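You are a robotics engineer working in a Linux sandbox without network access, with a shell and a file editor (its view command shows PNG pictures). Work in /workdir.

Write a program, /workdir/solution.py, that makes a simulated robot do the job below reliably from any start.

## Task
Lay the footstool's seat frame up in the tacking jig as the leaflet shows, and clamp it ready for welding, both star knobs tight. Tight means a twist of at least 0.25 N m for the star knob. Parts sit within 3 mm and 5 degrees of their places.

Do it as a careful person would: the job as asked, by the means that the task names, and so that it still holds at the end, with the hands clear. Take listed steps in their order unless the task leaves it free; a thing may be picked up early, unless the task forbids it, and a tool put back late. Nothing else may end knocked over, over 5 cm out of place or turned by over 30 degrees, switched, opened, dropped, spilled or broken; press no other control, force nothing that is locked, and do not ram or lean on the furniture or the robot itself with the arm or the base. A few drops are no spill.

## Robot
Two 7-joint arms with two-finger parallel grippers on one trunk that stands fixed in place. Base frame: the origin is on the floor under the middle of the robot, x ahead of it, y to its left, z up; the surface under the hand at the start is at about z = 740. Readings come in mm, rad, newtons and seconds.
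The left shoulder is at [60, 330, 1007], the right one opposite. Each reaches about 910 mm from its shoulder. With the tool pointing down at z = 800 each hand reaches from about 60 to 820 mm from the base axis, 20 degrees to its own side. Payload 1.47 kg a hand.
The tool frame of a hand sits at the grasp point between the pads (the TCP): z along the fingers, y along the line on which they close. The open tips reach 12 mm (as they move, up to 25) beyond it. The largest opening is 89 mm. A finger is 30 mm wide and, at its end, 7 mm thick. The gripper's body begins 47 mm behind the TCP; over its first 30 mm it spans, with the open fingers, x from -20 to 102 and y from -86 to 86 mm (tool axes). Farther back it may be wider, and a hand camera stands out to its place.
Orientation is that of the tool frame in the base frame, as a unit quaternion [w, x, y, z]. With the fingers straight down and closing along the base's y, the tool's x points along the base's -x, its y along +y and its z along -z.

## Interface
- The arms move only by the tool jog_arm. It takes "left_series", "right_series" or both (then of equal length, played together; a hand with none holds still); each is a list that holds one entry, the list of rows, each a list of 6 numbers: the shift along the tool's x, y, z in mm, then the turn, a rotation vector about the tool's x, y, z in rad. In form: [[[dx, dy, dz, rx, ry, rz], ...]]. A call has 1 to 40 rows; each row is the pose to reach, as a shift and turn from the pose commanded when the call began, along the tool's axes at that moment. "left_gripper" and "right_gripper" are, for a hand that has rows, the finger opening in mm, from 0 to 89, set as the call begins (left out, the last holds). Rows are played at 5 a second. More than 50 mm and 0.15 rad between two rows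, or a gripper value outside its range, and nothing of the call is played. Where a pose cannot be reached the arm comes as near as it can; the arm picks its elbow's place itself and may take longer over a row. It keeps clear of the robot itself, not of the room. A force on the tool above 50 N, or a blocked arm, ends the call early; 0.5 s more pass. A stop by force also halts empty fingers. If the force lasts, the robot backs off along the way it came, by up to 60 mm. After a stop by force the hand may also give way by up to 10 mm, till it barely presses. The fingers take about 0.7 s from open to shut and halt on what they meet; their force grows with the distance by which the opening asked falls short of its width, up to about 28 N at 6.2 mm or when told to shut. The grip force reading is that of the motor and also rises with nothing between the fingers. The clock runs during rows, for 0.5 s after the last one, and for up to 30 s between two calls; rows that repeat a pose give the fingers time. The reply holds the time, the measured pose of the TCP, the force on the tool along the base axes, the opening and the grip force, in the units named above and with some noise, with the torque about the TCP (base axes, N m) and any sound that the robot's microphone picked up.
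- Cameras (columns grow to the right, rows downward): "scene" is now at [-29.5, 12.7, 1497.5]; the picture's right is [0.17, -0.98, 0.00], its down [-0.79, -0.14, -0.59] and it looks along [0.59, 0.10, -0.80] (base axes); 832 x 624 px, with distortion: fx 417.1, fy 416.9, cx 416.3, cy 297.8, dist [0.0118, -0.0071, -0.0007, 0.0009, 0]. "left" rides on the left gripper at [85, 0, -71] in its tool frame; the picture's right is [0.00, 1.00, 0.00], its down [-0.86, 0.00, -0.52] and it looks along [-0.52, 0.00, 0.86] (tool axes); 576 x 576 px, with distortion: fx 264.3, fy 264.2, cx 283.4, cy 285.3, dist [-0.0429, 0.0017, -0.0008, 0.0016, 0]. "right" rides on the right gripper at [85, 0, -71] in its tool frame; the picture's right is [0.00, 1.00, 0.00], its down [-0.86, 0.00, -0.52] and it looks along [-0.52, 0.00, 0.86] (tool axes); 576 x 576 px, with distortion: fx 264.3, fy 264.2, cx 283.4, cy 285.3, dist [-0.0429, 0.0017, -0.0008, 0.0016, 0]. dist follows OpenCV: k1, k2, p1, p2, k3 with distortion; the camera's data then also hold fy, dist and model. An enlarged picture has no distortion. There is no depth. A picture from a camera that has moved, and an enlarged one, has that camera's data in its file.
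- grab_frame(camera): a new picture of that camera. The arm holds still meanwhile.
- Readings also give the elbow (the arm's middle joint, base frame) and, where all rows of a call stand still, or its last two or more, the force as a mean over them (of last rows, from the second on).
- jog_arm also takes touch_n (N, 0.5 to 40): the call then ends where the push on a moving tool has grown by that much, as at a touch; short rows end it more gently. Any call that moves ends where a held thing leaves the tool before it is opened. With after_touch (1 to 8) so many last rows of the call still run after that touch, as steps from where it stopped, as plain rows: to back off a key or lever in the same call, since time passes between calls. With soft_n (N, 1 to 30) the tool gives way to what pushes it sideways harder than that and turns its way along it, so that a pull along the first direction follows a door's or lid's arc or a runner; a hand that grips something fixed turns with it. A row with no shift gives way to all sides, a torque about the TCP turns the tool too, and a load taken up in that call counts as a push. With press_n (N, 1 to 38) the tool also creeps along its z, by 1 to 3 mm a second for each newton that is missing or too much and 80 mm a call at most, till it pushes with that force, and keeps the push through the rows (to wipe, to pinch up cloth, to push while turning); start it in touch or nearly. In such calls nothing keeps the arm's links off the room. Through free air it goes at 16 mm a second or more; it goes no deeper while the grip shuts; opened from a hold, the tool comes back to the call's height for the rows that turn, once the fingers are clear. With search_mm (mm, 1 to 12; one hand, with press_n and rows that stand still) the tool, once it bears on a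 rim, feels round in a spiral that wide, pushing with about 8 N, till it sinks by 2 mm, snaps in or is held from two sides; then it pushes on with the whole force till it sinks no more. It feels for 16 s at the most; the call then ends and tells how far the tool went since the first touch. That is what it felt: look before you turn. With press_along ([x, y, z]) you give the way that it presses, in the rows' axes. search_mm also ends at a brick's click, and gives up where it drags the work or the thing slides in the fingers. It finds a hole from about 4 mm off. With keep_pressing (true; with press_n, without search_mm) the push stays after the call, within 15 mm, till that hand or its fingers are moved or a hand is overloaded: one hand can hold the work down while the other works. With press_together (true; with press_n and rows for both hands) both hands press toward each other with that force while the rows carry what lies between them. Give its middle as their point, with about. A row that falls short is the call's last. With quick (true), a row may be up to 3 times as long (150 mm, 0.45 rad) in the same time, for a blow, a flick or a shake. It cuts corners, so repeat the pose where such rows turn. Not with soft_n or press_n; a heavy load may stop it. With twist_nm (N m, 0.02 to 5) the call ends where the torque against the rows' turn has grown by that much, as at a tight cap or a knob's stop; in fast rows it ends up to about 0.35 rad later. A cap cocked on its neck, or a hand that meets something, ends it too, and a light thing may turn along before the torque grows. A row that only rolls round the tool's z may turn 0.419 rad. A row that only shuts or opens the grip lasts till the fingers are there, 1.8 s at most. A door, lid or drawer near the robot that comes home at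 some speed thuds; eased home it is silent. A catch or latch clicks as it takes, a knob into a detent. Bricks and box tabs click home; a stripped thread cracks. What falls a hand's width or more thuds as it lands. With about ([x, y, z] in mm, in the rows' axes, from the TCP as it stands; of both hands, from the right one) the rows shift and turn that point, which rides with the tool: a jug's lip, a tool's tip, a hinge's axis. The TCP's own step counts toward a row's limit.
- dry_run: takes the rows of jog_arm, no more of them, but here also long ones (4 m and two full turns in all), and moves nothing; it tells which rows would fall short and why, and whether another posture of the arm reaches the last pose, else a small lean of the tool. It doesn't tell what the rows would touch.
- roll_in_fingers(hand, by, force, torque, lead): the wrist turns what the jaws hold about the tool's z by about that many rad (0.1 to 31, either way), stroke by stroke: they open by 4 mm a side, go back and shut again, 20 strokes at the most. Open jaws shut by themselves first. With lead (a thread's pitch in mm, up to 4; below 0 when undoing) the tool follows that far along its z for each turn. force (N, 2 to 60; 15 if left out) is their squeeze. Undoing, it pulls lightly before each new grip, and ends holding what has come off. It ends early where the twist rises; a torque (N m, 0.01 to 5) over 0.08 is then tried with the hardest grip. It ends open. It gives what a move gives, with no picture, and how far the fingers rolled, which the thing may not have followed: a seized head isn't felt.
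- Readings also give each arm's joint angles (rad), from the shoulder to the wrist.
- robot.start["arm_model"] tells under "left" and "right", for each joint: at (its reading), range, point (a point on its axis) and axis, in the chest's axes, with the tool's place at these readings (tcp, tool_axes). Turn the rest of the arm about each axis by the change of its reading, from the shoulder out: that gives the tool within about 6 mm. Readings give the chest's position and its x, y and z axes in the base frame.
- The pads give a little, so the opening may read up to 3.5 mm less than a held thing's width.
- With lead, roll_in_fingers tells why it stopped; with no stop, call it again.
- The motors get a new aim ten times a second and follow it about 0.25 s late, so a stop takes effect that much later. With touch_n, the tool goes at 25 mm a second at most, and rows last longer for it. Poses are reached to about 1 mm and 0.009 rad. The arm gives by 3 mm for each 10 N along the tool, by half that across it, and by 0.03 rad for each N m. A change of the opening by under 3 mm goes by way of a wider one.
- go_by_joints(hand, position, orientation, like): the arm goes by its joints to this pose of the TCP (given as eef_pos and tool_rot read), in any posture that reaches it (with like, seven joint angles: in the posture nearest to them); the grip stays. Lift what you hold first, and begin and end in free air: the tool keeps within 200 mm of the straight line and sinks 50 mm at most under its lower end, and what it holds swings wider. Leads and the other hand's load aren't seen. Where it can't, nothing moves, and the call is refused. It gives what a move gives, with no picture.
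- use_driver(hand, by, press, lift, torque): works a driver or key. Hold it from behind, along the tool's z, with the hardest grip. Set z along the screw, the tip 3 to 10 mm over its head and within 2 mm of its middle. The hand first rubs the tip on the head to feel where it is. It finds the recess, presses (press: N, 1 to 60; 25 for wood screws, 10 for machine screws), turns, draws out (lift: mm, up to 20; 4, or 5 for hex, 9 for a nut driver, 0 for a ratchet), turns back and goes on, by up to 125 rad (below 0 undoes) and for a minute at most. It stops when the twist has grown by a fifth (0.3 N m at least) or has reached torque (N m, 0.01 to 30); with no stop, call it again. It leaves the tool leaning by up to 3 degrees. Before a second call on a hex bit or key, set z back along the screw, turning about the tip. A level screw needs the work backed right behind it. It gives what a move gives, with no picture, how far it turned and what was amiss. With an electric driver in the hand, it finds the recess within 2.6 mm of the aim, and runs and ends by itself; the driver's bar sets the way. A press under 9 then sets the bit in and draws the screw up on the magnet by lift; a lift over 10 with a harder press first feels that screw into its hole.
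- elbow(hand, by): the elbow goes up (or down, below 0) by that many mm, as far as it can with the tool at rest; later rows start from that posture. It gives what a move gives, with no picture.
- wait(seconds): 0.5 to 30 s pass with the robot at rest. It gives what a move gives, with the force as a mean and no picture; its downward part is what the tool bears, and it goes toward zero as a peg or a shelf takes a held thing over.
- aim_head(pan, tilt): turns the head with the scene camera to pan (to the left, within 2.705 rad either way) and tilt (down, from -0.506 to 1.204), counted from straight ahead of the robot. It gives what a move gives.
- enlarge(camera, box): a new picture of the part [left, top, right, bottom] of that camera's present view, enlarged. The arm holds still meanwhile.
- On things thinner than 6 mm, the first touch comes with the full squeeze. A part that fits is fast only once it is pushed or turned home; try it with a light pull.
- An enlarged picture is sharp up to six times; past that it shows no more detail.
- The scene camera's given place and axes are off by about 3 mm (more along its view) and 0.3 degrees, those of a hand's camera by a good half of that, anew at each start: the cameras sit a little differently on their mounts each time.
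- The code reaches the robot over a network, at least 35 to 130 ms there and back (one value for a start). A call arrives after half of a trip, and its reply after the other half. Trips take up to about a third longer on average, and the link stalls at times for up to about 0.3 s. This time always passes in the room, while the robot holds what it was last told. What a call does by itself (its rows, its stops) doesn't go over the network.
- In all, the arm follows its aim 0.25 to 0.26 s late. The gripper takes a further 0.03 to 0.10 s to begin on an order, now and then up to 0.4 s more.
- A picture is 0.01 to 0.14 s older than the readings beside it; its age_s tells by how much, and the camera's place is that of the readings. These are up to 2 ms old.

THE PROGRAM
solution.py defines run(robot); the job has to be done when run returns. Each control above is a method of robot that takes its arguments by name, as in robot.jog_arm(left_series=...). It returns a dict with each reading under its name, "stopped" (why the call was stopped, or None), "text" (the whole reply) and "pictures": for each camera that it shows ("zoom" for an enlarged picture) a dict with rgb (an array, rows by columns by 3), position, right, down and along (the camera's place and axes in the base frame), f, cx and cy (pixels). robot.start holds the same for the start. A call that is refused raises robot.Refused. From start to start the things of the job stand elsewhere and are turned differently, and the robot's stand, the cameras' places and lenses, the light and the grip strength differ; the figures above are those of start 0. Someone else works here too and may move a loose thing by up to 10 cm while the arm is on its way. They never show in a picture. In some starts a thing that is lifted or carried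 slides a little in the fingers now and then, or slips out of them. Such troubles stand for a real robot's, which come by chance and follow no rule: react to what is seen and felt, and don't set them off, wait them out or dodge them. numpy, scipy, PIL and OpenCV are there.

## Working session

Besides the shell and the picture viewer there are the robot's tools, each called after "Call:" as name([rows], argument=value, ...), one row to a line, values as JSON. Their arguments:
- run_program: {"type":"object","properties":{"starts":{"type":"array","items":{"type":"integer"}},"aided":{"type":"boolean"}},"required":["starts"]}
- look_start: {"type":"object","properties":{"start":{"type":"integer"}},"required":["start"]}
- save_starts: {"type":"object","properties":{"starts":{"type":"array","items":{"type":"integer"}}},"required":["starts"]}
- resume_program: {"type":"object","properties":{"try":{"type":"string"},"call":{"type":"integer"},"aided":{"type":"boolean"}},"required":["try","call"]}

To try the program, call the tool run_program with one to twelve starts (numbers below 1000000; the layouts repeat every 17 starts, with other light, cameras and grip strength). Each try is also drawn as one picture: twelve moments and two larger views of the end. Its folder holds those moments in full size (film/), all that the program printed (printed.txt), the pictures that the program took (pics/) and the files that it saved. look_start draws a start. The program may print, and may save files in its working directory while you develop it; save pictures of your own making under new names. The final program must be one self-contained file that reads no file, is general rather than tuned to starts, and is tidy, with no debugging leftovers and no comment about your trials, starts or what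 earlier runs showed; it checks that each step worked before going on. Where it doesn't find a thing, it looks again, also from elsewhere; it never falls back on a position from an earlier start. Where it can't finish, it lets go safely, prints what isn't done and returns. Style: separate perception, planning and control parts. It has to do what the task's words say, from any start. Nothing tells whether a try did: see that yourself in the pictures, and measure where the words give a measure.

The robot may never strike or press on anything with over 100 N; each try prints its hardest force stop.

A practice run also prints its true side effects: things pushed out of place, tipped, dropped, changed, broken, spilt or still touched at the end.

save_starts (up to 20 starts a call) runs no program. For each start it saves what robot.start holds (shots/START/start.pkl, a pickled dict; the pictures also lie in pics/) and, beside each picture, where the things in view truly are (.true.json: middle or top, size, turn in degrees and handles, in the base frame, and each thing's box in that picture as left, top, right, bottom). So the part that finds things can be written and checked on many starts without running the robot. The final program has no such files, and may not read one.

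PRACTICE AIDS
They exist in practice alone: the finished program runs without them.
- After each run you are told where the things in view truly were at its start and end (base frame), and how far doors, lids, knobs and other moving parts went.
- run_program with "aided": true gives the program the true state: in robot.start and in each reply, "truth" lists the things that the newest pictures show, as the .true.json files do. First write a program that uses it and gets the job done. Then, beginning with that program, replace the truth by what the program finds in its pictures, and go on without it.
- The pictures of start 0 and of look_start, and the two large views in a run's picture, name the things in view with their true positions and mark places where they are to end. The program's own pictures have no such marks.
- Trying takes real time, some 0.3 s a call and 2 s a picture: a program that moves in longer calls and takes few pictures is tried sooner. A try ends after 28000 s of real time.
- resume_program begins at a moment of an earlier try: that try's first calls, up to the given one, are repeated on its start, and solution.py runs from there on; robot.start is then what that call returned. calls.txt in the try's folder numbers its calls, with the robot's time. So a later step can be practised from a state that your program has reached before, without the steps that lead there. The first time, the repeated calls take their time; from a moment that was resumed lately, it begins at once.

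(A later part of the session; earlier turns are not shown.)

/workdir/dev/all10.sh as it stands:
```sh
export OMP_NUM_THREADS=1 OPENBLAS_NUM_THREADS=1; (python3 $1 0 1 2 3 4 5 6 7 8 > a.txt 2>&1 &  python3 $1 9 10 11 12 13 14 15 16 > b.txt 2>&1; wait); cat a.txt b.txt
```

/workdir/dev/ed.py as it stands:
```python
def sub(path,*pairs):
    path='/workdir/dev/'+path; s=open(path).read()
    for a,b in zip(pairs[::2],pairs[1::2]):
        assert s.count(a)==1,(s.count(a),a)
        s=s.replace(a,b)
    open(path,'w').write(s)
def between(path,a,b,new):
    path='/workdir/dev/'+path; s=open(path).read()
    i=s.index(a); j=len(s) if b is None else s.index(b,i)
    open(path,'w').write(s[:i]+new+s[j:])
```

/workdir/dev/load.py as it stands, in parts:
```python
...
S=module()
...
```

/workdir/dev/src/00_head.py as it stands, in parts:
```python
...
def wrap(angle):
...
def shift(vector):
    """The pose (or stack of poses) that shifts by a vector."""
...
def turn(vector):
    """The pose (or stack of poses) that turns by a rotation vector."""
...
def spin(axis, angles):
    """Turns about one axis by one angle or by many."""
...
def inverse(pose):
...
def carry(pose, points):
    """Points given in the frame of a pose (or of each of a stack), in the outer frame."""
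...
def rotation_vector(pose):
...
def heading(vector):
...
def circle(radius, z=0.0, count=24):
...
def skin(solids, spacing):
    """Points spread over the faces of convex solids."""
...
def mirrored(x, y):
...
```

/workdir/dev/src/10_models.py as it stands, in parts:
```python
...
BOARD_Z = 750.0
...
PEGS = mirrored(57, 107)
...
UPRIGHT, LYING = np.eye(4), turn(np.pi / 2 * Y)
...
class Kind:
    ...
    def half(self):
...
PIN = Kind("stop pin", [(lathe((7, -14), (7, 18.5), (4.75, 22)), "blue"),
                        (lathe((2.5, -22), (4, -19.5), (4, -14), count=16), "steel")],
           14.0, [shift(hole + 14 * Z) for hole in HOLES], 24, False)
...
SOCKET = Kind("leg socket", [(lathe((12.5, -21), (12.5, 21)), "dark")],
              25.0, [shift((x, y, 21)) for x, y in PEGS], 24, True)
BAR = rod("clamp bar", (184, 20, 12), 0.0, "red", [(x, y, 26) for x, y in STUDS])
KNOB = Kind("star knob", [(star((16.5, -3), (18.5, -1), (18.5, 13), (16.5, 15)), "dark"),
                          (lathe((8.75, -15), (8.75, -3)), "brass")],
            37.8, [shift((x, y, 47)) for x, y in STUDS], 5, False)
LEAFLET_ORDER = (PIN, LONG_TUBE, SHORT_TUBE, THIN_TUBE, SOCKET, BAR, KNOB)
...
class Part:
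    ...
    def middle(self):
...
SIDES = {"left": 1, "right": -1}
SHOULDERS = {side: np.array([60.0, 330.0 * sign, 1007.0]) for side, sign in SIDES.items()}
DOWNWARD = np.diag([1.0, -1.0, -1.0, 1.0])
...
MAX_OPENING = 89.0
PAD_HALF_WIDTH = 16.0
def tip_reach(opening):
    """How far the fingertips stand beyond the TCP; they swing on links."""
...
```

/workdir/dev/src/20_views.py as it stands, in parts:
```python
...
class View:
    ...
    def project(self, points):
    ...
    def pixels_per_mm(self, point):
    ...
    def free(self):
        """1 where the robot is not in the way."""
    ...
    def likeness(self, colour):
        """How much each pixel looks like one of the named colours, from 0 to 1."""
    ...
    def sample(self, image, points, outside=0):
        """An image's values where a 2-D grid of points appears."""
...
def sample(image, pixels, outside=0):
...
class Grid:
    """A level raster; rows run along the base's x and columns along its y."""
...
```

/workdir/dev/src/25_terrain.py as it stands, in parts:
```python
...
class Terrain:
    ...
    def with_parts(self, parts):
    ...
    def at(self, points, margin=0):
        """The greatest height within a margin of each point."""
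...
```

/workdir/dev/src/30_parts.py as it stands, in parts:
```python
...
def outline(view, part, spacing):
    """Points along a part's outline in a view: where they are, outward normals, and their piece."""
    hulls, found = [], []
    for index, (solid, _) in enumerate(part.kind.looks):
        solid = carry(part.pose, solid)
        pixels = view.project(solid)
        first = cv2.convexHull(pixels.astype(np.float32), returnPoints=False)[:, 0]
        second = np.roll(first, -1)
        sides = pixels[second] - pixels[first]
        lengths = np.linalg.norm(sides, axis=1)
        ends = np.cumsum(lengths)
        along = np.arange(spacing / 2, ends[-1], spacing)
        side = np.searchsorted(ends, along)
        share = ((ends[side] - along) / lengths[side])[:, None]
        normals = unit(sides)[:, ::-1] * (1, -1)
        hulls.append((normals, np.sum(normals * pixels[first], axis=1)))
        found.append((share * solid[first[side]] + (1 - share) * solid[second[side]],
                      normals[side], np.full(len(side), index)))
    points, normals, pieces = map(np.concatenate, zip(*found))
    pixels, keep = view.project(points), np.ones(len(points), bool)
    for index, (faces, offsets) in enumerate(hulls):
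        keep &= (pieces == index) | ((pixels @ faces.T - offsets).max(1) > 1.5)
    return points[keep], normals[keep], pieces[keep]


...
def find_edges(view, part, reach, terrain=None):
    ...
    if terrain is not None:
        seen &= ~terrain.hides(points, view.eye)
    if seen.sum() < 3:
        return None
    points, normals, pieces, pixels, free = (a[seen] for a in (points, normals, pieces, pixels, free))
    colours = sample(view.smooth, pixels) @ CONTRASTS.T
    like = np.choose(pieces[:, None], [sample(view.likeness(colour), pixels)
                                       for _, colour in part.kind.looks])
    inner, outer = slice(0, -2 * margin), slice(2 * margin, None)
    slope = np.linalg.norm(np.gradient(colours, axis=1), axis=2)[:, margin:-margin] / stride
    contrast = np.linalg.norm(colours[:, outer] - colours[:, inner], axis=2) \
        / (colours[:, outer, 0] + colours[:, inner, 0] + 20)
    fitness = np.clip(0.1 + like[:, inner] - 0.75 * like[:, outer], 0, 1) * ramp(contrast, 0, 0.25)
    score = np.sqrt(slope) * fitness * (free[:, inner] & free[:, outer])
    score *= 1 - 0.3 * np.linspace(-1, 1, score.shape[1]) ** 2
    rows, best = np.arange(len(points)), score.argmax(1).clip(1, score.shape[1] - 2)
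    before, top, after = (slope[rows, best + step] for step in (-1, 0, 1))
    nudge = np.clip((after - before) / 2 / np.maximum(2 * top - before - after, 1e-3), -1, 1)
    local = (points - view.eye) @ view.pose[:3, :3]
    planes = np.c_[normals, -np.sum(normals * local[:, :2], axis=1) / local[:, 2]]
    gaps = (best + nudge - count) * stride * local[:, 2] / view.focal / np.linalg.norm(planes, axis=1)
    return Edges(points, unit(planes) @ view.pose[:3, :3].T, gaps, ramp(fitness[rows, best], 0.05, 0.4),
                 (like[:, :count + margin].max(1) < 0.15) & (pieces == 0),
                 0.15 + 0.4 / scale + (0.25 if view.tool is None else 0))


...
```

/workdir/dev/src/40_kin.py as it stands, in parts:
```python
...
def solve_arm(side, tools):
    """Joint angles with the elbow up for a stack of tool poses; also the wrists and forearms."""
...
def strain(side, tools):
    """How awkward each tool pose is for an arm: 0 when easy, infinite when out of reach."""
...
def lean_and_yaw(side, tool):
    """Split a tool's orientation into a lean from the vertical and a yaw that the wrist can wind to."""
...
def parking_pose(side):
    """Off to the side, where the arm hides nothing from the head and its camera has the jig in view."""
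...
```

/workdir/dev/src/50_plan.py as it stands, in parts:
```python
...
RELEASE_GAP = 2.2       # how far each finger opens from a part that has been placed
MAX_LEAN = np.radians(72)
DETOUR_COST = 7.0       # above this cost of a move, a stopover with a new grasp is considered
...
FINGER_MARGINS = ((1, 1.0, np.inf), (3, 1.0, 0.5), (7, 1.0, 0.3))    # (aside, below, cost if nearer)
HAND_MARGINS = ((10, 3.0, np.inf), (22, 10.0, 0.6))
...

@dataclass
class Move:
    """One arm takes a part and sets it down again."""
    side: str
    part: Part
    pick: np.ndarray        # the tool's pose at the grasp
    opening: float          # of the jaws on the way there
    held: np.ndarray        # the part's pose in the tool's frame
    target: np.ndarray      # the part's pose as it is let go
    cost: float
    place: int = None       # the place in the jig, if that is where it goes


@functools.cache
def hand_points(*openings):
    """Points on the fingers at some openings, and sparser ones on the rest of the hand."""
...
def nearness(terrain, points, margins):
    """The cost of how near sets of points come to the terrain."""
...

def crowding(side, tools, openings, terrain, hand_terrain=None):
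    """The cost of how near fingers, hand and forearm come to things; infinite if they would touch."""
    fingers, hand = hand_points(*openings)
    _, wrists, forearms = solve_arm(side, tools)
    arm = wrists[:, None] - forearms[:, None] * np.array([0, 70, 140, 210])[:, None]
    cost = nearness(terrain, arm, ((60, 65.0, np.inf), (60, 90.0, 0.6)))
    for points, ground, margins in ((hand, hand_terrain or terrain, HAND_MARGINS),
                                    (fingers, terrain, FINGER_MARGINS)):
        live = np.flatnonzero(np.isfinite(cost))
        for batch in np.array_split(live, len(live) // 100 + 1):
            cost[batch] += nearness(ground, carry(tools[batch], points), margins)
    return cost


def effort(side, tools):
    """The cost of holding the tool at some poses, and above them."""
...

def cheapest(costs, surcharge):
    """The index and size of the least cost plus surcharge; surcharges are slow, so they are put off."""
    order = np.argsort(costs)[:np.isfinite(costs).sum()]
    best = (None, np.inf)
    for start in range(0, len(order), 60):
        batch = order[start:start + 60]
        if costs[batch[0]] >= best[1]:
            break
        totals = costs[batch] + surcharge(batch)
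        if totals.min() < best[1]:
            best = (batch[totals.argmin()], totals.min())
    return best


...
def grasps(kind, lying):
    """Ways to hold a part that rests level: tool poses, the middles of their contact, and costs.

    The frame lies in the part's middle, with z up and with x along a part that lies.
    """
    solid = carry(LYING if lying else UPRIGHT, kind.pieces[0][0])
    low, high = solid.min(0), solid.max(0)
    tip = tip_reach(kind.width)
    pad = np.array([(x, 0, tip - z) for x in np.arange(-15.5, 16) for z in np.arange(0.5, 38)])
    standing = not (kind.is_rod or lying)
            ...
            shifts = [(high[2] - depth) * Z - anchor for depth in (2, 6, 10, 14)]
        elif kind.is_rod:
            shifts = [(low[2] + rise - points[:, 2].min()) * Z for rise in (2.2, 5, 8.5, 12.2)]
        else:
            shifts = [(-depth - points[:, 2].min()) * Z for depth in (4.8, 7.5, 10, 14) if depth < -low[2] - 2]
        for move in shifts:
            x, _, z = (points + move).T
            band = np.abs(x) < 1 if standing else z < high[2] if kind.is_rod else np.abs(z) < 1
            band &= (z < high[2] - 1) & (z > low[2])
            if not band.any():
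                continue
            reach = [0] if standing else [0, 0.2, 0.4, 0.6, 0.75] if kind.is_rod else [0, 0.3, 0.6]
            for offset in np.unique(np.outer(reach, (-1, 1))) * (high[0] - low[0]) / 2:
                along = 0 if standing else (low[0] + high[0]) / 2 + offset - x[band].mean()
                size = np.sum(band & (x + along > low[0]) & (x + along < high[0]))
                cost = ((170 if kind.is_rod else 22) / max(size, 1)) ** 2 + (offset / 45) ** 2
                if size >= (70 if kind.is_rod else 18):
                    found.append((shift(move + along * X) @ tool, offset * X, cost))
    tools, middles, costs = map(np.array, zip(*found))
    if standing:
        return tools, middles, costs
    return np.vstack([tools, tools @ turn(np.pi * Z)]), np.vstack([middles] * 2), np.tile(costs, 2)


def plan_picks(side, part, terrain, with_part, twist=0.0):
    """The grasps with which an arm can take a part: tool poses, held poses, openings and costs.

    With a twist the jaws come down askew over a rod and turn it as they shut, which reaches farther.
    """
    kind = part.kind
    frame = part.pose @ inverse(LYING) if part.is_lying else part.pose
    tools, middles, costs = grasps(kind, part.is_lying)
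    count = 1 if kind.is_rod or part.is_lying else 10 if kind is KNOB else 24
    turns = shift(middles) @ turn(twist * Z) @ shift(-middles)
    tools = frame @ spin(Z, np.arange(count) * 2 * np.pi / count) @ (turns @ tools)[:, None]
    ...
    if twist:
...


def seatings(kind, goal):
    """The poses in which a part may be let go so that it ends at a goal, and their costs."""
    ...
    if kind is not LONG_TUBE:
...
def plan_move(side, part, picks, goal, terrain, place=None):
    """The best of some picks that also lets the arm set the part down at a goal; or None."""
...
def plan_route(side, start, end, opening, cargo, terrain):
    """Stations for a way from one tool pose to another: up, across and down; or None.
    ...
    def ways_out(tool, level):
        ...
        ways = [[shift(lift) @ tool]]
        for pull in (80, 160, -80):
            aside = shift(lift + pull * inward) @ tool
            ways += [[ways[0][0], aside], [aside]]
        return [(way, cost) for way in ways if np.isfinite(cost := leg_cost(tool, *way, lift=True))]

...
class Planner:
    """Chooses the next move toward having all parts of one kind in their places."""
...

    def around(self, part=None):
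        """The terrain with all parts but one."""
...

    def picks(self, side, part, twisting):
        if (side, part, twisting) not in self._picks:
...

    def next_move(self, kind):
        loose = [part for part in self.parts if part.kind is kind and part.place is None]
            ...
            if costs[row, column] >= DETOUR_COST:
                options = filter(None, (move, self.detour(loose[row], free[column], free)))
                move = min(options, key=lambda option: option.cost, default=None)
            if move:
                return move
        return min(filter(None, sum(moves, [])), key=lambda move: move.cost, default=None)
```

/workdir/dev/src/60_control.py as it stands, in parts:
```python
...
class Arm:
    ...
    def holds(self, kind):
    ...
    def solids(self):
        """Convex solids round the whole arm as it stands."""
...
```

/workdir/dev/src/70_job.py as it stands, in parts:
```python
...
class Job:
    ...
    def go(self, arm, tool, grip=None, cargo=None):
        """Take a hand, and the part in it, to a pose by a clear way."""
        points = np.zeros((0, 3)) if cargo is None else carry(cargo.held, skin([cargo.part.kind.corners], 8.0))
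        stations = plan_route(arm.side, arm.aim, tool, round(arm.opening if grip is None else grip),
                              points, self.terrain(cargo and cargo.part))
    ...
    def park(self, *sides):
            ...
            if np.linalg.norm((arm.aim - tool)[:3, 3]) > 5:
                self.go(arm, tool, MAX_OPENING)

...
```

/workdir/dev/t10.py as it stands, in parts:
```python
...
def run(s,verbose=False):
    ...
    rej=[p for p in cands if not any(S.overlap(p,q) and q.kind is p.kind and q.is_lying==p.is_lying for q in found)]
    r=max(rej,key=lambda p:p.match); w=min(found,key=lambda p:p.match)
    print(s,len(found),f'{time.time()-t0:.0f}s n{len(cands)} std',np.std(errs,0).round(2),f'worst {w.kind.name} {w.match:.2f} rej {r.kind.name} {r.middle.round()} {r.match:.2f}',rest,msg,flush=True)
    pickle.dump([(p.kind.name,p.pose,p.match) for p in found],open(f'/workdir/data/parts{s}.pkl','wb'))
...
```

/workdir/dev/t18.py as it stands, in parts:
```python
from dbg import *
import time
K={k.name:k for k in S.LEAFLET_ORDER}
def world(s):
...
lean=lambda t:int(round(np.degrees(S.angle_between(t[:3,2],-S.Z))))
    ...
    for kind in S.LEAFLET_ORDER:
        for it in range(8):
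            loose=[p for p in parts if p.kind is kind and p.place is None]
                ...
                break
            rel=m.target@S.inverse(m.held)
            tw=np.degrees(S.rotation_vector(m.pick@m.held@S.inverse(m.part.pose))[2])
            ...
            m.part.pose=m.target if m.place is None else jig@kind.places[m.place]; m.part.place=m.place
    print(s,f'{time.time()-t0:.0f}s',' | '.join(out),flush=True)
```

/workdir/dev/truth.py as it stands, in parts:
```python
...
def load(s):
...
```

```bash
cd /workdir/dev
python3 - <<'EOF'
from ed import *
between('src/50_plan.py','def plan_picks','def seatings','''def plan_picks(side, part, terrain, with_part):
    """The grasps with which an arm can take a part: tool poses, held poses, openings and costs."""
    kind = part.kind
    frame = part.pose @ inverse(LYING) if part.is_lying else part.pose
    tools, costs = grasps(kind, part.is_lying)
    count = 1 if kind.is_rod or part.is_lying else 10 if kind is KNOB else 24
    tools = frame @ spin(Z, np.arange(count) * 2 * np.pi / count) @ tools[:, None]
    costs = costs[:, None] + effort(side, tools)
    choices, live = np.round(kind.width + np.array([10, 5])), np.isfinite(costs)
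    totals = np.full((2, *costs.shape), np.inf)
    for total, opening, extra in zip(totals, choices, (0.0, 0.6)):
        total[live] = costs[live] + extra + crowding(side, tools[live], (opening, kind.width), terrain,
                                                     with_part if kind.is_rod else None)
    yaw = totals.min(0).argmin(1)
    rows = np.flatnonzero(np.isfinite(totals.min((0, 2))))
    tools, totals = tools[rows, yaw[rows]], totals[:, rows, yaw[rows]]
    return tools, inverse(tools) @ part.pose, choices[totals.argmin(0)], totals.min(0)


def plan_slide(side, part, offset, terrain):
    """How an arm can best drag a rod by some offset, with shut fingertips on its top; or None."""
    tools = (spin(Z, np.arange(24) * np.pi / 12)[:, None] @ DOWNWARD
             @ spin(Y, np.radians(np.arange(0, 70, 10)))).reshape(-1, 4, 4)
    tips = carry(tools, np.outer((-1, 1), PAD_HALF_WIDTH * X) + tip_reach(0) * Z)
    lowest = np.where(tips[:, :1, 2] > tips[:, 1:, 2] + 1, tips[:, 1], tips.mean(1))
    alongs = np.array([0, -15, 15, -30, 30])
    spots = carry(part.pose, np.outer(alongs, X)) + part.kind.half[2] * Z
    tools = (shift(spots[:, None] - lowest) @ tools).reshape(-1, 4, 4)
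    costs = np.repeat((alongs / 18) ** 2, len(lowest)) + effort(side, tools) + strain(side, shift(offset) @ tools)
    index, cost = cheapest(costs, lambda batch: sum(
        crowding(side, shift(share * offset) @ tools[batch], (0,), terrain) for share in (0, 0.5, 1)) / 2)
    return None if index is None else Slide(side, part, tools[index], offset, cost)


''')
sub('src/50_plan.py','''@functools.cache
def hand_points''','''@dataclass
class Slide:
    """One arm drags a rod to where it can be gripped."""
    side: str
    part: Part
    touch: np.ndarray       # the tool's pose on top of the rod
    offset: np.ndarray
    cost: float


@functools.cache
def hand_points''',
'''tool poses, the middles of their contact, and costs.''','''tool poses and their costs.''',
'''            band &= (z < high[2] - 1) & (z > low[2])
''','''            band &= (z < high[2] - 1) & (z > low[2]) & (pad[:, 2] < tip - 2)
''',
'''found.append((shift(move + along * X) @ tool, offset * X, cost))
    tools, middles, costs = map(np.array, zip(*found))
    if standing:
        return tools, middles, costs
    return np.vstack([tools, tools @ turn(np.pi * Z)]), np.vstack([middles] * 2), np.tile(costs, 2)
''','''found.append((shift(move + along * X) @ tool, cost))
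    tools, costs = map(np.array, zip(*found))
    return (tools, costs) if standing else (np.vstack([tools, tools @ turn(np.pi * Z)]), np.tile(costs, 2))
''',
'((170 if kind.is_rod else 22)','((140 if kind.is_rod else 20)','(70 if kind.is_rod else 18)','(65 if kind.is_rod else 16)')
between('src/50_plan.py','    def picks(self','    def next_move','''    def picks(self, side, part):
        if (side, part) not in self._picks:
            self._picks[side, part] = plan_picks(side, part, self.around(part), self.around())
        return self._picks[side, part]

    def move(self, part, goal, place=None):
        """The best move of a part to a goal by either arm; or None."""
        moves = [plan_move(side, part, picks, goal, self.around(part), place) for side in SIDES
                 if len((picks := self.picks(side, part))[0])]
        return best_of(moves)

    def clear_spots(self, part, attitudes, count):
        """Poses on the board with room all round, in some attitudes."""
        kind, terrain = part.kind, self.around(part)
        depth = -carry(attitudes[0], kind.corners)[:, 2].min()
        spots = carry(self.jig, Grid((-170, -380), (100, 380), 20.0).points(0.0)).reshape(-1, 3)
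        spots[:, 2] = BOARD_Z + depth
        poses = (shift(spots)[:, None] @ attitudes).reshape(-1, 4, 4)
        points = carry(poses, skin([kind.corners], 8.0))
        clear = (terrain.at(points, 10).max(1) < BOARD_Z + 2) & (terrain.at(points).min(1) > BOARD_Z - 2)
        poses, tightness = poses[clear], (terrain.at(points[clear], 22) > BOARD_Z + 2).mean(1)
        chosen = []
        for index in np.argsort(tightness + np.linalg.norm(poses[:, :3, 3] - self.jig[:3, 3], axis=1) / 2000):
            if all(np.abs((poses[index] - other)[:3] * (70, 0, 70, 1)).max() > 45 for other in chosen):
                chosen.append(poses[index])
                if len(chosen) == count:
                    break
        return chosen

    def stopovers(self, part, free):
        """Moves that set a part down for a new grasp; a pin stands only in a hole."""
        kind = part.kind
        if kind is PIN:
            moves = [self.move(part, self.jig @ kind.places[place], place) for place in free]
        else:
            attitudes = spin(Z, np.arange(0, np.pi, np.pi / 4) if kind.is_rod else np.zeros(1))
            moves = [self.move(part, pose) for pose in self.clear_spots(part, attitudes, 14)]
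        if part.is_lying:
            attitudes = spin(Z, np.pi + np.array([0, -0.8, 0.8])) @ LYING
            moves += [self.move(part, pose) for pose in self.clear_spots(part, attitudes, 14)]
        return [(move, move.target) for move in moves if move]

    def slides(self, part):
        """Ways to drag a level rod over clear ground."""
        if not part.kind.is_rod or abs(part.pose[2, 0]) > 0.02:
            return []
        terrain, floor = self.around(part), part.middle[2] - part.kind.half[2]
        points = carry(part.pose, skin([part.kind.corners], 8.0))
        found = []
        for distance, way in itertools.product((15, 30, 60), circle(1.0, count=12)):
            swept = points + np.linspace(0.3, 1, 5)[:, None, None] * distance * way
            if (terrain.at(swept).max() < floor + 2 and terrain.at(swept[-1], 3).max() < floor + 2
                    and (terrain.at(swept[-1]) > floor - 2).mean() > 0.85):
                slide = best_of(plan_slide(side, part, distance * way, terrain) for side in SIDES)
                found += [(slide, shift(slide.offset) @ part.pose)] if slide else []
        return found

    def onward_cost(self, part, pose, place):
        """What it would still cost to bring a part to its place from another pose."""
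        waiting = Part(part.kind, pose)
        planner = Planner(self.jig, self.ground, [waiting if other is part else other for other in self.parts])
        if part.kind is KNOB and waiting.is_lying:
            move = planner.move(waiting, shift((*pose[:2, 3], BOARD_Z + KNOB.half[2])))
            return move.cost + 3 if move else np.inf
        if move := planner.move(waiting, self.jig @ part.kind.places[place], place):
            return move.cost
        return 4 * DETOUR_COST + min(planner.picks(side, waiting)[3].min(initial=np.inf) for side in SIDES)

    def detour(self, part, place, free):
        """The first step of a way that takes a part to a place in several; or None."""
        best = None
        for steps in (lambda: self.stopovers(part, [other for other in free if other != place]),
                      lambda: self.slides(part)):
            for step, pose in sorted(steps(), key=lambda pair: pair[0].cost):
                if best is None or step.cost < best.cost - 1:
                    cost = step.cost + self.onward_cost(part, pose, place)
                    best = best_of([best, replace(step, cost=cost) if np.isfinite(cost) else None])
            if best and best.cost < DETOUR_COST:
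                break
        return best

''')
sub('src/50_plan.py','''                options = filter(None, (move, self.detour(loose[row], free[column], free)))
                move = min(options, key=lambda option: option.cost, default=None)
''','''                move = best_of([move, self.detour(loose[row], free[column], free)])
''','''        return min(filter(None, sum(moves, [])), key=lambda move: move.cost, default=None)''','''        return best_of(sum(moves, []))''',
'''def cheapest(''','''def best_of(steps):
    return min(filter(None, steps), key=lambda step: step.cost, default=None)


def cheapest(''')
sub('src/10_models.py','[shift((x, y, 21)) for x, y in PEGS]','[shift((x, y, 21)) for x, y in mirrored(56.5, 106.5)]')
between('t18.py',"            rel=m.target","    print(s,","""            nm=kind.name.split()[0 if 'tube' in kind.name else 1]
            if isinstance(m,S.Slide):
                out.append(f'{nm} slide {m.offset.round()} {m.side[0]} c{m.cost:.1f} {lean(m.touch)}'); m.part.pose=S.shift(m.offset)@m.part.pose; continue
            rel=m.target@S.inverse(m.held)
            if m.cost>4 or m.place is None: out.append(f"{nm}{'L' if m.part.is_lying else ''}>{m.place}{'L' if abs(m.target[2,2])<.5 else ''} {m.side[0]} c{m.cost:.1f} {lean(m.pick)}/{lean(rel)}")
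            ter=ground.with_parts([p for p in parts if p is not m.part]); up=S.shift(S.HOVER*S.Z)
            for nm2,a,b,o,c in (('in',S.parking_pose(m.side),up@m.pick,m.opening,np.zeros((0,3))),('carry',up@m.pick,up@rel,kind.width,S.carry(m.held,S.skin([kind.corners],8.))),('out',up@rel,S.parking_pose(m.side),89,np.zeros((0,3)))):
                if ROUTES and S.plan_route(m.side,a,b,round(o),c,ter) is None: out.append(f'**NOROUTE {nm} {nm2}**')
            m.part.pose=m.target if m.place is None else jig@kind.places[m.place]; m.part.place=m.place
""")
sub('t18.py',"import time","import time,os\nROUTES=os.environ.get('ROUTES')","range(8)","range(12)")
EOF
(ulimit -v 1800000; ROUTES=1 bash all10.sh t18.py)
```

```text
0 23s **NOROUTE pin out** | **NOROUTE long out**
1 24s **NOROUTE long out** | bar>None l c4.3 0/0
2 25s socketL>3 l c4.3 60/30
3 35s **NOROUTE pin in** | knobL>NoneL r c5.4 10/10 | knobL>None r c2.2 45/45
4 23s thin>0 l c5.5 21/20 | bar slide [26. 15.  0.] l c6.7 0 | bar>0 l c6.0 30/30
5 25s **NOROUTE socket in**
6 28s pinL>NoneL l c3.9 15/15 | **NOROUTE pin in**
7 20s 
8 39s pinL>NoneL l c5.8 15/15 | **NOROUTE pin out** | **NOROUTE long out** | **FAIL clamp bar [[868.0, -251.0, 746.0]]** | knobL>NoneL l c5.3 15/15 | knobL>None r c2.1 45/45 | **NOROUTE knob out**
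9 28s thin>None r c4.3 0/0 | knob>None r c1.0 20/20 | knob>None l c1.9 0/0
10 35s **NOROUTE pin out** | long>1 r c5.5 40/40 | **NOROUTE long out** | knobL>NoneL l c5.1 5/5 | knobL>None l c2.2 45/45 | knob>None r c2.2 30/30
11 35s knobL>NoneL l c5.2 5/5 | knobL>None l c2.1 45/45
12 19s long>1 r c4.1 30/30 | socketL>2 r c4.6 55/35
13 21s **NOROUTE pin in** | long>1 r c4.3 40/40 | thin slide [-26. -15.   0.] r c3.0 0 | **FAIL clamp bar [[915.0, -396.0, 746.0]]**
14 24s pinL>NoneL l c7.9 25/25 | **NOROUTE pin out**
15 22s **NOROUTE long out**
16 26s pinL>NoneL l c4.2 15/15
```

```bash
cd /workdir/dev; cat > t21.py <<'EOF'
from t18 import *
for s,x,y in ((8,868,-251),(13,915,-396)):
    jig,parts,ground=world(s)
    p=min(parts,key=lambda p:np.hypot(p.middle[0]-x,p.middle[1]-y))
    parts=[q for q in parts if S.LEAFLET_ORDER.index(q.kind)>=S.LEAFLET_ORDER.index(p.kind)]
    pl=S.Planner(jig,ground,parts)
    print(s,p.middle,p.pose[2,0],[(sl.offset.round().tolist(),round(sl.cost,1),lean(sl.touch),round(pl.onward_cost(p,pose,0),1)) for sl,pose in pl.slides(p)])
    for tilt in range(0,80,10):
        t=S.shift(p.middle+(0,0,20))@S.spin(S.Z,np.arange(24)*np.pi/12)@S.DOWNWARD@S.turn(np.radians(tilt)*S.Y)
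        q,w,f=S.solve_arm('right',t); d=np.linalg.norm(w-S.SHOULDERS['right'],axis=1); i=d.argmin()
        print(tilt,i,d[i].round(),q[i].round(2),S.effort('right',t).min().round(1),S.crowding('right',t,(0,),pl.around(p))[i])
EOF
python3 t21.py
```

```text
8 [ 868.16380391 -251.06772795  746.01797094] 0.0001097005075788821 [([15.0, 0.0, 0.0], np.float64(1.1), 30, np.float64(inf)), ([13.0, 7.0, 0.0], np.float64(1.0), 30, np.float64(inf)), ([8.0, 13.0, 0.0], np.float64(0.9), 30, np.float64(inf)), ([0.0, 15.0, 0.0], np.float64(0.8), 30, np.float64(inf)), ([-7.0, 13.0, 0.0], np.float64(0.8), 30, np.float64(inf)), ([-13.0, 8.0, 0.0], np.float64(0.8), 30, np.float64(inf)), ([-15.0, 0.0, 0.0], np.float64(0.8), 30, np.float64(inf)), ([-13.0, -7.0, 0.0], np.float64(0.8), 30, np.float64(inf)), ([-8.0, -13.0, 0.0], np.float64(0.8), 30, np.float64(inf)), ([-0.0, -15.0, 0.0], np.float64(0.8), 30, np.float64(inf)), ([7.0, -13.0, 0.0], np.float64(0.9), 30, np.float64(inf)), ([13.0, -8.0, 0.0], np.float64(1.0), 30, np.float64(inf)), ([30.0, 0.0, 0.0], np.float64(1.8), 40, np.float64(inf)), ([26.0, 15.0, 0.0], np.float64(1.7), 40, np.float64(inf)), ([15.0, 26.0, 0.0], np.float64(1.2), 30, np.float64(inf)), ([0.0, 30.0, 0.0], np.float64(0.8), 30, np.float64(inf)), ([-15.0, 26.0, 0.0], np.float64(0.8), 30, np.float64(inf)), ([-26.0, 15.0, 0.0], np.float64(0.8), 30, np.float64(inf)), ([-30.0, 0.0, 0.0], np.float64(0.9), 40, np.float64(inf)), ([-26.0, -15.0, 0.0], np.float64(0.9), 40, np.float64(inf)), ([-15.0, -26.0, 0.0], np.float64(0.8), 30, np.float64(inf)), ([-0.0, -30.0, 0.0], np.float64(0.8), 30, np.float64(inf)), ([15.0, -26.0, 0.0], np.float64(1.0), 30, np.float64(inf)), ([26.0, -15.0, 0.0], np.float64(1.5), 30, np.float64(inf)), ([-52.0, 30.0, 0.0], np.float64(0.9), 40, np.float64(inf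)), ([-60.0, 0.0, 0.0], np.float64(0.9), 40, np.float64(inf)), ([-52.0, -30.0, 0.0], np.float64(1.0), 40, np.float64(inf)), ([-30.0, -52.0, 0.0], np.float64(1.0), 30, np.float64(inf)), ([30.0, -52.0, 0.0], np.float64(1.6), 30, np.float64(inf))]
0 0 736.0 [0.1  1.39 0.   0.4  0.   1.36 0.1 ] inf 0.0
10 0 695.0 [ 0.1   1.41  0.    0.4  -0.02  1.16  0.11] inf inf
20 0 658.0 [ 0.11  1.45  0.    0.4  -0.04  0.95  0.13] inf inf
30 0 627.0 [ 0.1   1.21  0.    0.92 -0.11  0.49  0.19] 1.0 inf
40 0 606.0 [ 0.08  1.15  0.    1.14 -0.33  0.16  0.39] 1.2 inf
50 2 616.0 [ 0.08  1.18  0.    1.04  1.28  0.35 -1.55] 1.3 inf
60 2 613.0 [ 0.06  1.17  0.    1.07  1.8   0.41 -2.06] 1.5 inf
70 23 607.0 [ 0.15  1.16  0.    1.13 -2.26  0.51  2.48] 2.2 inf
13 [ 914.51007653 -395.93763238  745.95920257] -0.00024052847875801552 [([13.0, 7.0, 0.0], np.float64(5.0), 40, np.float64(inf)), ([8.0, 13.0, 0.0], np.float64(4.4), 40, np.float64(inf)), ([0.0, 15.0, 0.0], np.float64(3.8), 40, np.float64(inf)), ([-7.0, 13.0, 0.0], np.float64(3.7), 40, np.float64(inf)), ([-13.0, 8.0, 0.0], np.float64(3.6), 40, np.float64(inf)), ([-15.0, 0.0, 0.0], np.float64(3.6), 40, np.float64(inf)), ([-13.0, -7.0, 0.0], np.float64(3.6), 40, np.float64(inf)), ([-8.0, -13.0, 0.0], np.float64(3.7), 40, np.float64(inf)), ([-0.0, -15.0, 0.0], np.float64(3.9), 40, np.float64(inf)), ([7.0, -13.0, 0.0], np.float64(4.6), 40, np.float64(inf)), ([13.0, -8.0, 0.0], np.float64(6.8), 40, np.float64(inf)), ([-15.0, 26.0, 0.0], np.float64(3.6), 40, np.float64(inf)), ([-26.0, 15.0, 0.0], np.float64(3.6), 40, np.float64(inf)), ([-30.0, 0.0, 0.0], np.float64(3.5), 40, np.float64(inf)), ([-26.0, -15.0, 0.0], np.float64(3.4), 40, np.float64(inf)), ([-15.0, -26.0, 0.0], np.float64(3.6), 40, np.float64(inf)), ([-0.0, -30.0, 0.0], np.float64(3.9),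 40, np.float64(inf)), ([-52.0, -30.0, 0.0], np.float64(3.5), 40, np.float64(inf)), ([-30.0, -52.0, 0.0], np.float64(3.3), 40, np.float64(inf)), ([-0.0, -60.0, 0.0], np.float64(4.0), 40, np.float64(inf))]
0 0 781.0 [-0.08  1.39  0.    0.4   0.    1.36 -0.08] inf 0.0
10 0 740.0 [-0.08  1.41  0.    0.4   0.02  1.16 -0.09] inf inf
20 0 702.0 [-0.08  1.44  0.    0.4   0.04  0.95 -0.1 ] inf inf
30 0 671.0 [-0.09  1.49  0.    0.4   0.06  0.73 -0.12] inf inf
40 0 648.0 [-0.08  1.51  0.    0.47  0.12  0.47 -0.17] inf inf
50 1 646.0 [-0.08  1.45  0.    0.6   0.83  0.36 -1.02] inf inf
60 22 650.0 [-0.04  1.55  0.    0.4  -1.14  0.46  1.35] inf inf
70 22 644.0 [-0.02  1.45  0.    0.64 -1.81  0.49  2.03] inf inf
```

```bash
cd /workdir/dev; python3 - <<'EOF'
from ed import *
sub('src/50_plan.py',
'def plan_picks(side, part, terrain, with_part):','def plan_picks(side, part, terrain):',
'''(opening, kind.width), terrain,
                                                     with_part if kind.is_rod else None)''','''(opening, kind.width), terrain)''',
'def crowding(side, tools, openings, terrain, hand_terrain=None):','def crowding(side, tools, openings, terrain):',
'''    for points, ground, margins in ((hand, hand_terrain or terrain, HAND_MARGINS),
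                                    (fingers, terrain, FINGER_MARGINS)):
''','''    for points, margins in ((hand, HAND_MARGINS), (fingers, FINGER_MARGINS)):
''','nearness(ground, carry(tools[batch], points), margins)','nearness(terrain, carry(tools[batch], points), margins)',
'''                if size >= (65 if kind.is_rod else 16):
''','''                body = carry(shift(move + along * X) @ tool, hand_points(kind.width)[1])
                in_the_way = kind.is_rod and (np.abs(body) < high + (10, 4, 4)).all(1).any()
                if size >= (65 if kind.is_rod else 16) and not in_the_way:
''',
'''    offset: np.ndarray
    cost: float
''','''    path: np.ndarray        # the tool's poses as it drags
    cost: float
''','''    touch: np.ndarray       # the tool's pose on top of the rod
''','''''',
'''MAX_LEAN =''','''SLIDE_OPENING = 40.0
MAX_LEAN =''')
between('src/50_plan.py','def plan_slide','def seatings','''def plan_slide(side, part, motions, terrain):
    """How an arm can best drag a rod through some motions, both fingertips on its top; or None."""
    tilts = np.radians(np.arange(-60, 61, 10))
    edges = np.outer(np.sign(tilts) * PAD_HALF_WIDTH, -X) + tip_reach(SLIDE_OPENING) * Z
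    alongs = np.array([0, -20, 20])
    spots = shift(np.outer(alongs, X) + part.kind.half[2] * Z)
    tools = turn(heading(part.pose[:3, 0]) * Z) @ spots[:, None, None] \\
        @ spin(Z, np.array([-0.5, 0.5]) * np.pi)[:, None] @ DOWNWARD @ spin(Y, tilts) @ shift(-edges)
    paths = motions @ (shift(part.middle) @ tools).reshape(-1, 1, 4, 4)
    costs = np.repeat((alongs / 20) ** 2, 2 * len(tilts)) + effort(side, paths).max(1)
    index, cost = cheapest(costs, lambda batch: crowding(
        side, paths[batch].reshape(-1, 4, 4), (SLIDE_OPENING,), terrain).reshape(len(batch), -1).max(1))
    return None if index is None else Slide(side, part, paths[index], cost + 1)


''')
between('src/50_plan.py','    def around(self','    def move(self','''    def around(self, part):
        """The terrain with all parts but one."""
        if part not in self._terrains:
            self._terrains[part] = self.ground.with_parts(
                [other for other in self.parts if other is not part])
        return self._terrains[part]

    def picks(self, side, part):
        if (side, part) not in self._picks:
            self._picks[side, part] = plan_picks(side, part, self.around(part))
        return self._picks[side, part]

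''')
between('src/50_plan.py','        for distance, way in itertools','    def detour','''        shares = np.linspace(0, 1, 6)
        offsets = np.vstack([np.zeros(3), *(circle(distance, count=8) for distance in (20, 45, 80))])
        for offset, angle in itertools.product(offsets, np.radians([0, -25, 25, -50, 50])):
            motions = shift(part.middle + np.outer(shares, offset)) @ spin(Z, shares * angle) @ shift(-part.middle)
            swept = carry(motions[1:], points)
            if (terrain.at(swept).max() < floor + 2 and terrain.at(swept[-1], 3).max() < floor + 2
                    and (terrain.at(swept[-1]) > floor - 2).mean() > 0.85):
                if slide := best_of(plan_slide(side, part, motions, terrain) for side in SIDES):
                    found.append((replace(slide, cost=slide.cost + abs(angle)), motions[-1] @ part.pose))
        return found

    def onward_cost(self, part, pose, place):
        """What it would still cost to bring a part to its place from another pose."""
        waiting = Part(part.kind, pose)
        self._terrains[waiting] = self.around(part)
        if part.kind is KNOB and waiting.is_lying:
            move = self.move(waiting, shift((*pose[:2, 3], BOARD_Z + KNOB.half[2])))
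            return move.cost + 3 if move else np.inf
        if move := self.move(waiting, self.jig @ part.kind.places[place], place):
            return move.cost
        return DETOUR_COST + 3 + min(self.picks(side, waiting)[3].min(initial=np.inf) for side in SIDES)

''')
sub('src/50_plan.py','''        for pull in (80, 160, -80):
            aside = shift(lift + pull * inward) @ tool
            ways += [[ways[0][0], aside], [aside]]
''','''        hub = shift((*(SHOULDERS[side] - 420 * inward)[:2], level + 130)) @ DOWNWARD
        outward = heading(-inward)
        hub = hub @ turn(-(outward + np.clip(wrap(lean_and_yaw(side, tool)[1] - outward), -2, 2)) * Z)
        for aside in [shift(lift + pull * inward) @ tool for pull in (80, 160, -80)]:
            ways += [[ways[0][0], aside], [aside], [ways[0][0], aside, hub]]
        ways.append([ways[0][0], hub])
''')
sub('t18.py',"""out.append(f'{nm} slide {m.offset.round()} {m.side[0]} c{m.cost:.1f} {lean(m.touch)}'); m.part.pose=S.shift(m.offset)@m.part.pose; continue""",
"""mo=m.path[-1]@S.inverse(m.path[0]); out.append(f'{nm} slide {((mo@m.part.pose)[:2,3]-m.part.middle[:2]).round()} {np.degrees(S.rotation_vector(mo)[2]):.0f}deg {m.side[0]} c{m.cost:.1f} {lean(m.path[0])}'); m.part.pose=mo@m.part.pose; continue""")
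EOF
(ulimit -v 1800000; ROUTES=1 bash all10.sh t18.py)
```

```text
0 29s **NOROUTE pin out** | **NOROUTE long out**
1 29s **NOROUTE long out** | bar>None l c4.3 0/0
2 28s socketL>3 l c4.3 60/30
3 41s knobL>NoneL r c5.4 10/10 | knobL>None r c2.2 45/45
4 24s thin>0 l c5.5 21/20 | bar slide [14. 14.] -0deg l c4.6 20
5 27s 
6 30s pinL>NoneL l c3.9 15/15
7 25s 
8 44s pinL>NoneL l c5.8 15/15 | **NOROUTE pin out** | **NOROUTE long out** | bar slide [-57. -57.] -25deg r c7.5 30 | bar>0 r c5.0 20/20 | knobL>NoneL l c5.3 15/15 | knobL>None r c2.1 45/45
9 33s thin>None r c4.3 0/0 | knob>None r c1.0 20/20 | knob>None l c1.9 0/0
10 41s **NOROUTE pin out** | long>1 r c5.5 40/40 | **NOROUTE long out** | knobL>NoneL l c5.1 5/5 | knobL>None l c2.2 45/45 | knob>None r c2.2 30/30
11 36s knobL>NoneL l c5.2 5/5 | knobL>None l c2.1 45/45
12 24s long>1 r c4.1 30/30 | socketL>2 r c4.6 55/35
13 23s long>1 r c4.3 40/40 | thin slide [  0. -20.] -0deg r c3.5 10 | **FAIL clamp bar [[915.0, -396.0, 746.0]]**
14 28s pinL>NoneL l c7.9 25/25 | **NOROUTE pin out**
15 26s **NOROUTE long out**
16 32s pinL>NoneL l c4.2 15/15
```

```bash
cd /workdir/dev; python3 - <<'EOF'
from ed import *
between('src/50_plan.py','    alongs = np.array([0, -20, 20])','    index, cost = cheapest(costs, lambda batch: crowding(\n        side, paths','''    alongs, yaws = np.array(list(itertools.product((0, -20, 20, -40, 40), (0, -0.17, 0.17)))).T
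    spots = shift(np.outer(alongs, X) + part.kind.half[2] * Z) @ spin(Z, yaws)
    tools = turn(heading(part.pose[:3, 0]) * Z) @ spots[:, None, None] \\
        @ spin(Z, np.array([-0.5, 0.5]) * np.pi)[:, None] @ DOWNWARD @ spin(Y, tilts) @ shift(-edges)
    paths = motions @ (shift(part.middle) @ tools).reshape(-1, 1, 4, 4)
    costs = np.repeat((alongs / 25) ** 2 + 4 * np.abs(yaws), 2 * len(tilts)) + effort(side, paths[:, 0])
    live = np.isfinite(costs)
    costs[live] += strain(side, paths[live]).mean(1)
''')
sub('t18.py',"S.parking_pose(m.side),89,","S.parking_pose(m.side),kind.width+5,")
sub('src/70_job.py','self.go(arm, tool, MAX_OPENING)','self.go(arm, tool)','round(arm.opening if grip is None else grip)','round(max(arm.opening, grip or 0))')
EOF
(ulimit -v 1800000; export OMP_NUM_THREADS=1 ROUTES=1; python3 t18.py 13 4 0 10 > a.txt & python3 t18.py 8 14 15 1; wait; cat a.txt)
```

```text
8 44s pinL>NoneL l c5.8 15/15 | bar slide [-57. -57.] -25deg r c7.7 30 | bar>0 r c5.0 20/20 | knobL>NoneL l c5.3 15/15 | knobL>None r c2.1 45/45
14 26s pinL>NoneL l c7.9 25/25
15 23s 
1 25s bar>None l c4.3 0/0
13 27s long>1 r c4.3 40/40 | thin slide [  0. -20.] 0deg r c3.5 0 | bar slide [-14.  14.] -25deg r c24.3 40 | bar>None r c10.7 60/60
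4 24s thin>0 l c5.5 21/20 | bar slide [14. 14.] -0deg l c4.6 20
0 25s 
10 38s long>1 r c5.5 40/40 | knobL>NoneL l c5.1 5/5 | knobL>None l c2.2 45/45 | knob>None r c2.2 30/30
```

```bash
cd /workdir/dev; python3 - <<'EOF'
from ed import *
sub('src/30_parts.py','''(like[:, :count + margin].max(1) < 0.15) & (pieces == 0),''','''(np.maximum(like, glare)[:, :count + margin].max(1) < 0.15) & (pieces == 0),''',
'''    inner, outer = slice(0''','''    glare = sample(view.likeness("steel"), pixels)
    inner, outer = slice(0''',
'''    return points[keep], normals[keep], pieces[keep]
''','''    if part.kind.face:      # only where no side shows beyond the face
        whole = view.project(part.solids[0])
        keep &= (whole @ normals.T).max(0) - np.sum(normals * pixels, axis=1) < 2.5 * view.pixels_per_mm(part.middle)
    return points[keep], normals[keep], pieces[keep]
''')
sub('t10.py','''r=max(rej,key=lambda p:p.match); w''','''w''',''' rej {r.kind.name} {r.middle.round()} {r.match:.2f}',rest,msg''',''' thin {[round(p.match,2) for p in found if p.kind is S.THIN_TUBE]} d {max(min(np.linalg.norm(p.middle-q[1][:3,3]) for q in pickle.load(open(f"/workdir/data/old/parts{s}.pkl","rb"))) for p in found):.1f}',msg''')
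EOF
bash all10.sh t10.py
```

```text
0 19 7s n19 std [0.25 0.26 0.21] worst leg socket 0.86 thin [1.0, 0.99, 0.92] d 0.6 
1 19 7s n19 std [0.34 0.28 0.33] worst star knob 0.81 thin [1.0, 1.0, 1.0] d 0.3 
2 19 7s n19 std [0.38 0.36 0.34] worst leg socket 0.85 thin [1.0, 0.99, 0.98] d 0.5 
3 19 7s n19 std [0.58 0.32 0.4 ] worst star knob 0.87 thin [1.0, 0.99, 0.98] d 1.1 
4 19 7s n19 std [0.52 0.47 0.19] worst leg socket 0.84 thin [1.0, 1.0, 0.99] d 1.0 
   BAD thin tube [223.0, -387.0, 747.0] t0 [-0.2  1.6  0.5]
5 19 7s n19 std [0.14 0.17 0.34] worst leg socket 0.92 thin [1.0, 1.0, 1.0] d 0.6 
6 19 7s n19 std [0.6  0.24 0.2 ] worst leg socket 0.75 thin [1.0, 1.0, 0.99] d 0.4 
7 19 7s n19 std [0.2  0.22 0.32] worst leg socket 0.81 thin [1.0, 1.0, 0.97] d 0.5 
8 19 6s n19 std [0.45 0.32 0.21] worst star knob 0.87 thin [1.0, 1.0, 1.0] d 0.6 
9 19 7s n19 std [0.3  0.31 0.29] worst star knob 0.89 thin [1.0, 0.99, 0.95] d 0.4 
10 19 7s n19 std [0.14 0.2  0.21] worst leg socket 0.83 thin [1.0, 1.0, 0.99] d 0.9 
11 19 7s n19 std [0.35 0.28 0.19] worst star knob 0.78 thin [1.0, 1.0, 0.99] d 0.4 
12 19 7s n19 std [0.22 0.17 0.23] worst leg socket 0.87 thin [1.0, 0.99, 0.99] d 0.2 
13 19 8s n19 std [0.24 0.35 0.21] worst leg socket 0.90 thin [1.0, 1.0, 1.0] d 0.9 
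14 19 7s n19 std [0.32 0.3  0.22] worst leg socket 0.87 thin [1.0, 1.0, 1.0] d 0.4 
15 19 7s n19 std [0.29 0.21 0.22] worst short tube 0.82 thin [1.0, 1.0, 1.0] d 0.6 
16 19 7s n19 std [0.41 0.2  0.21] worst leg socket 0.91 thin [1.0, 1.0, 0.99] d 0.5 
```

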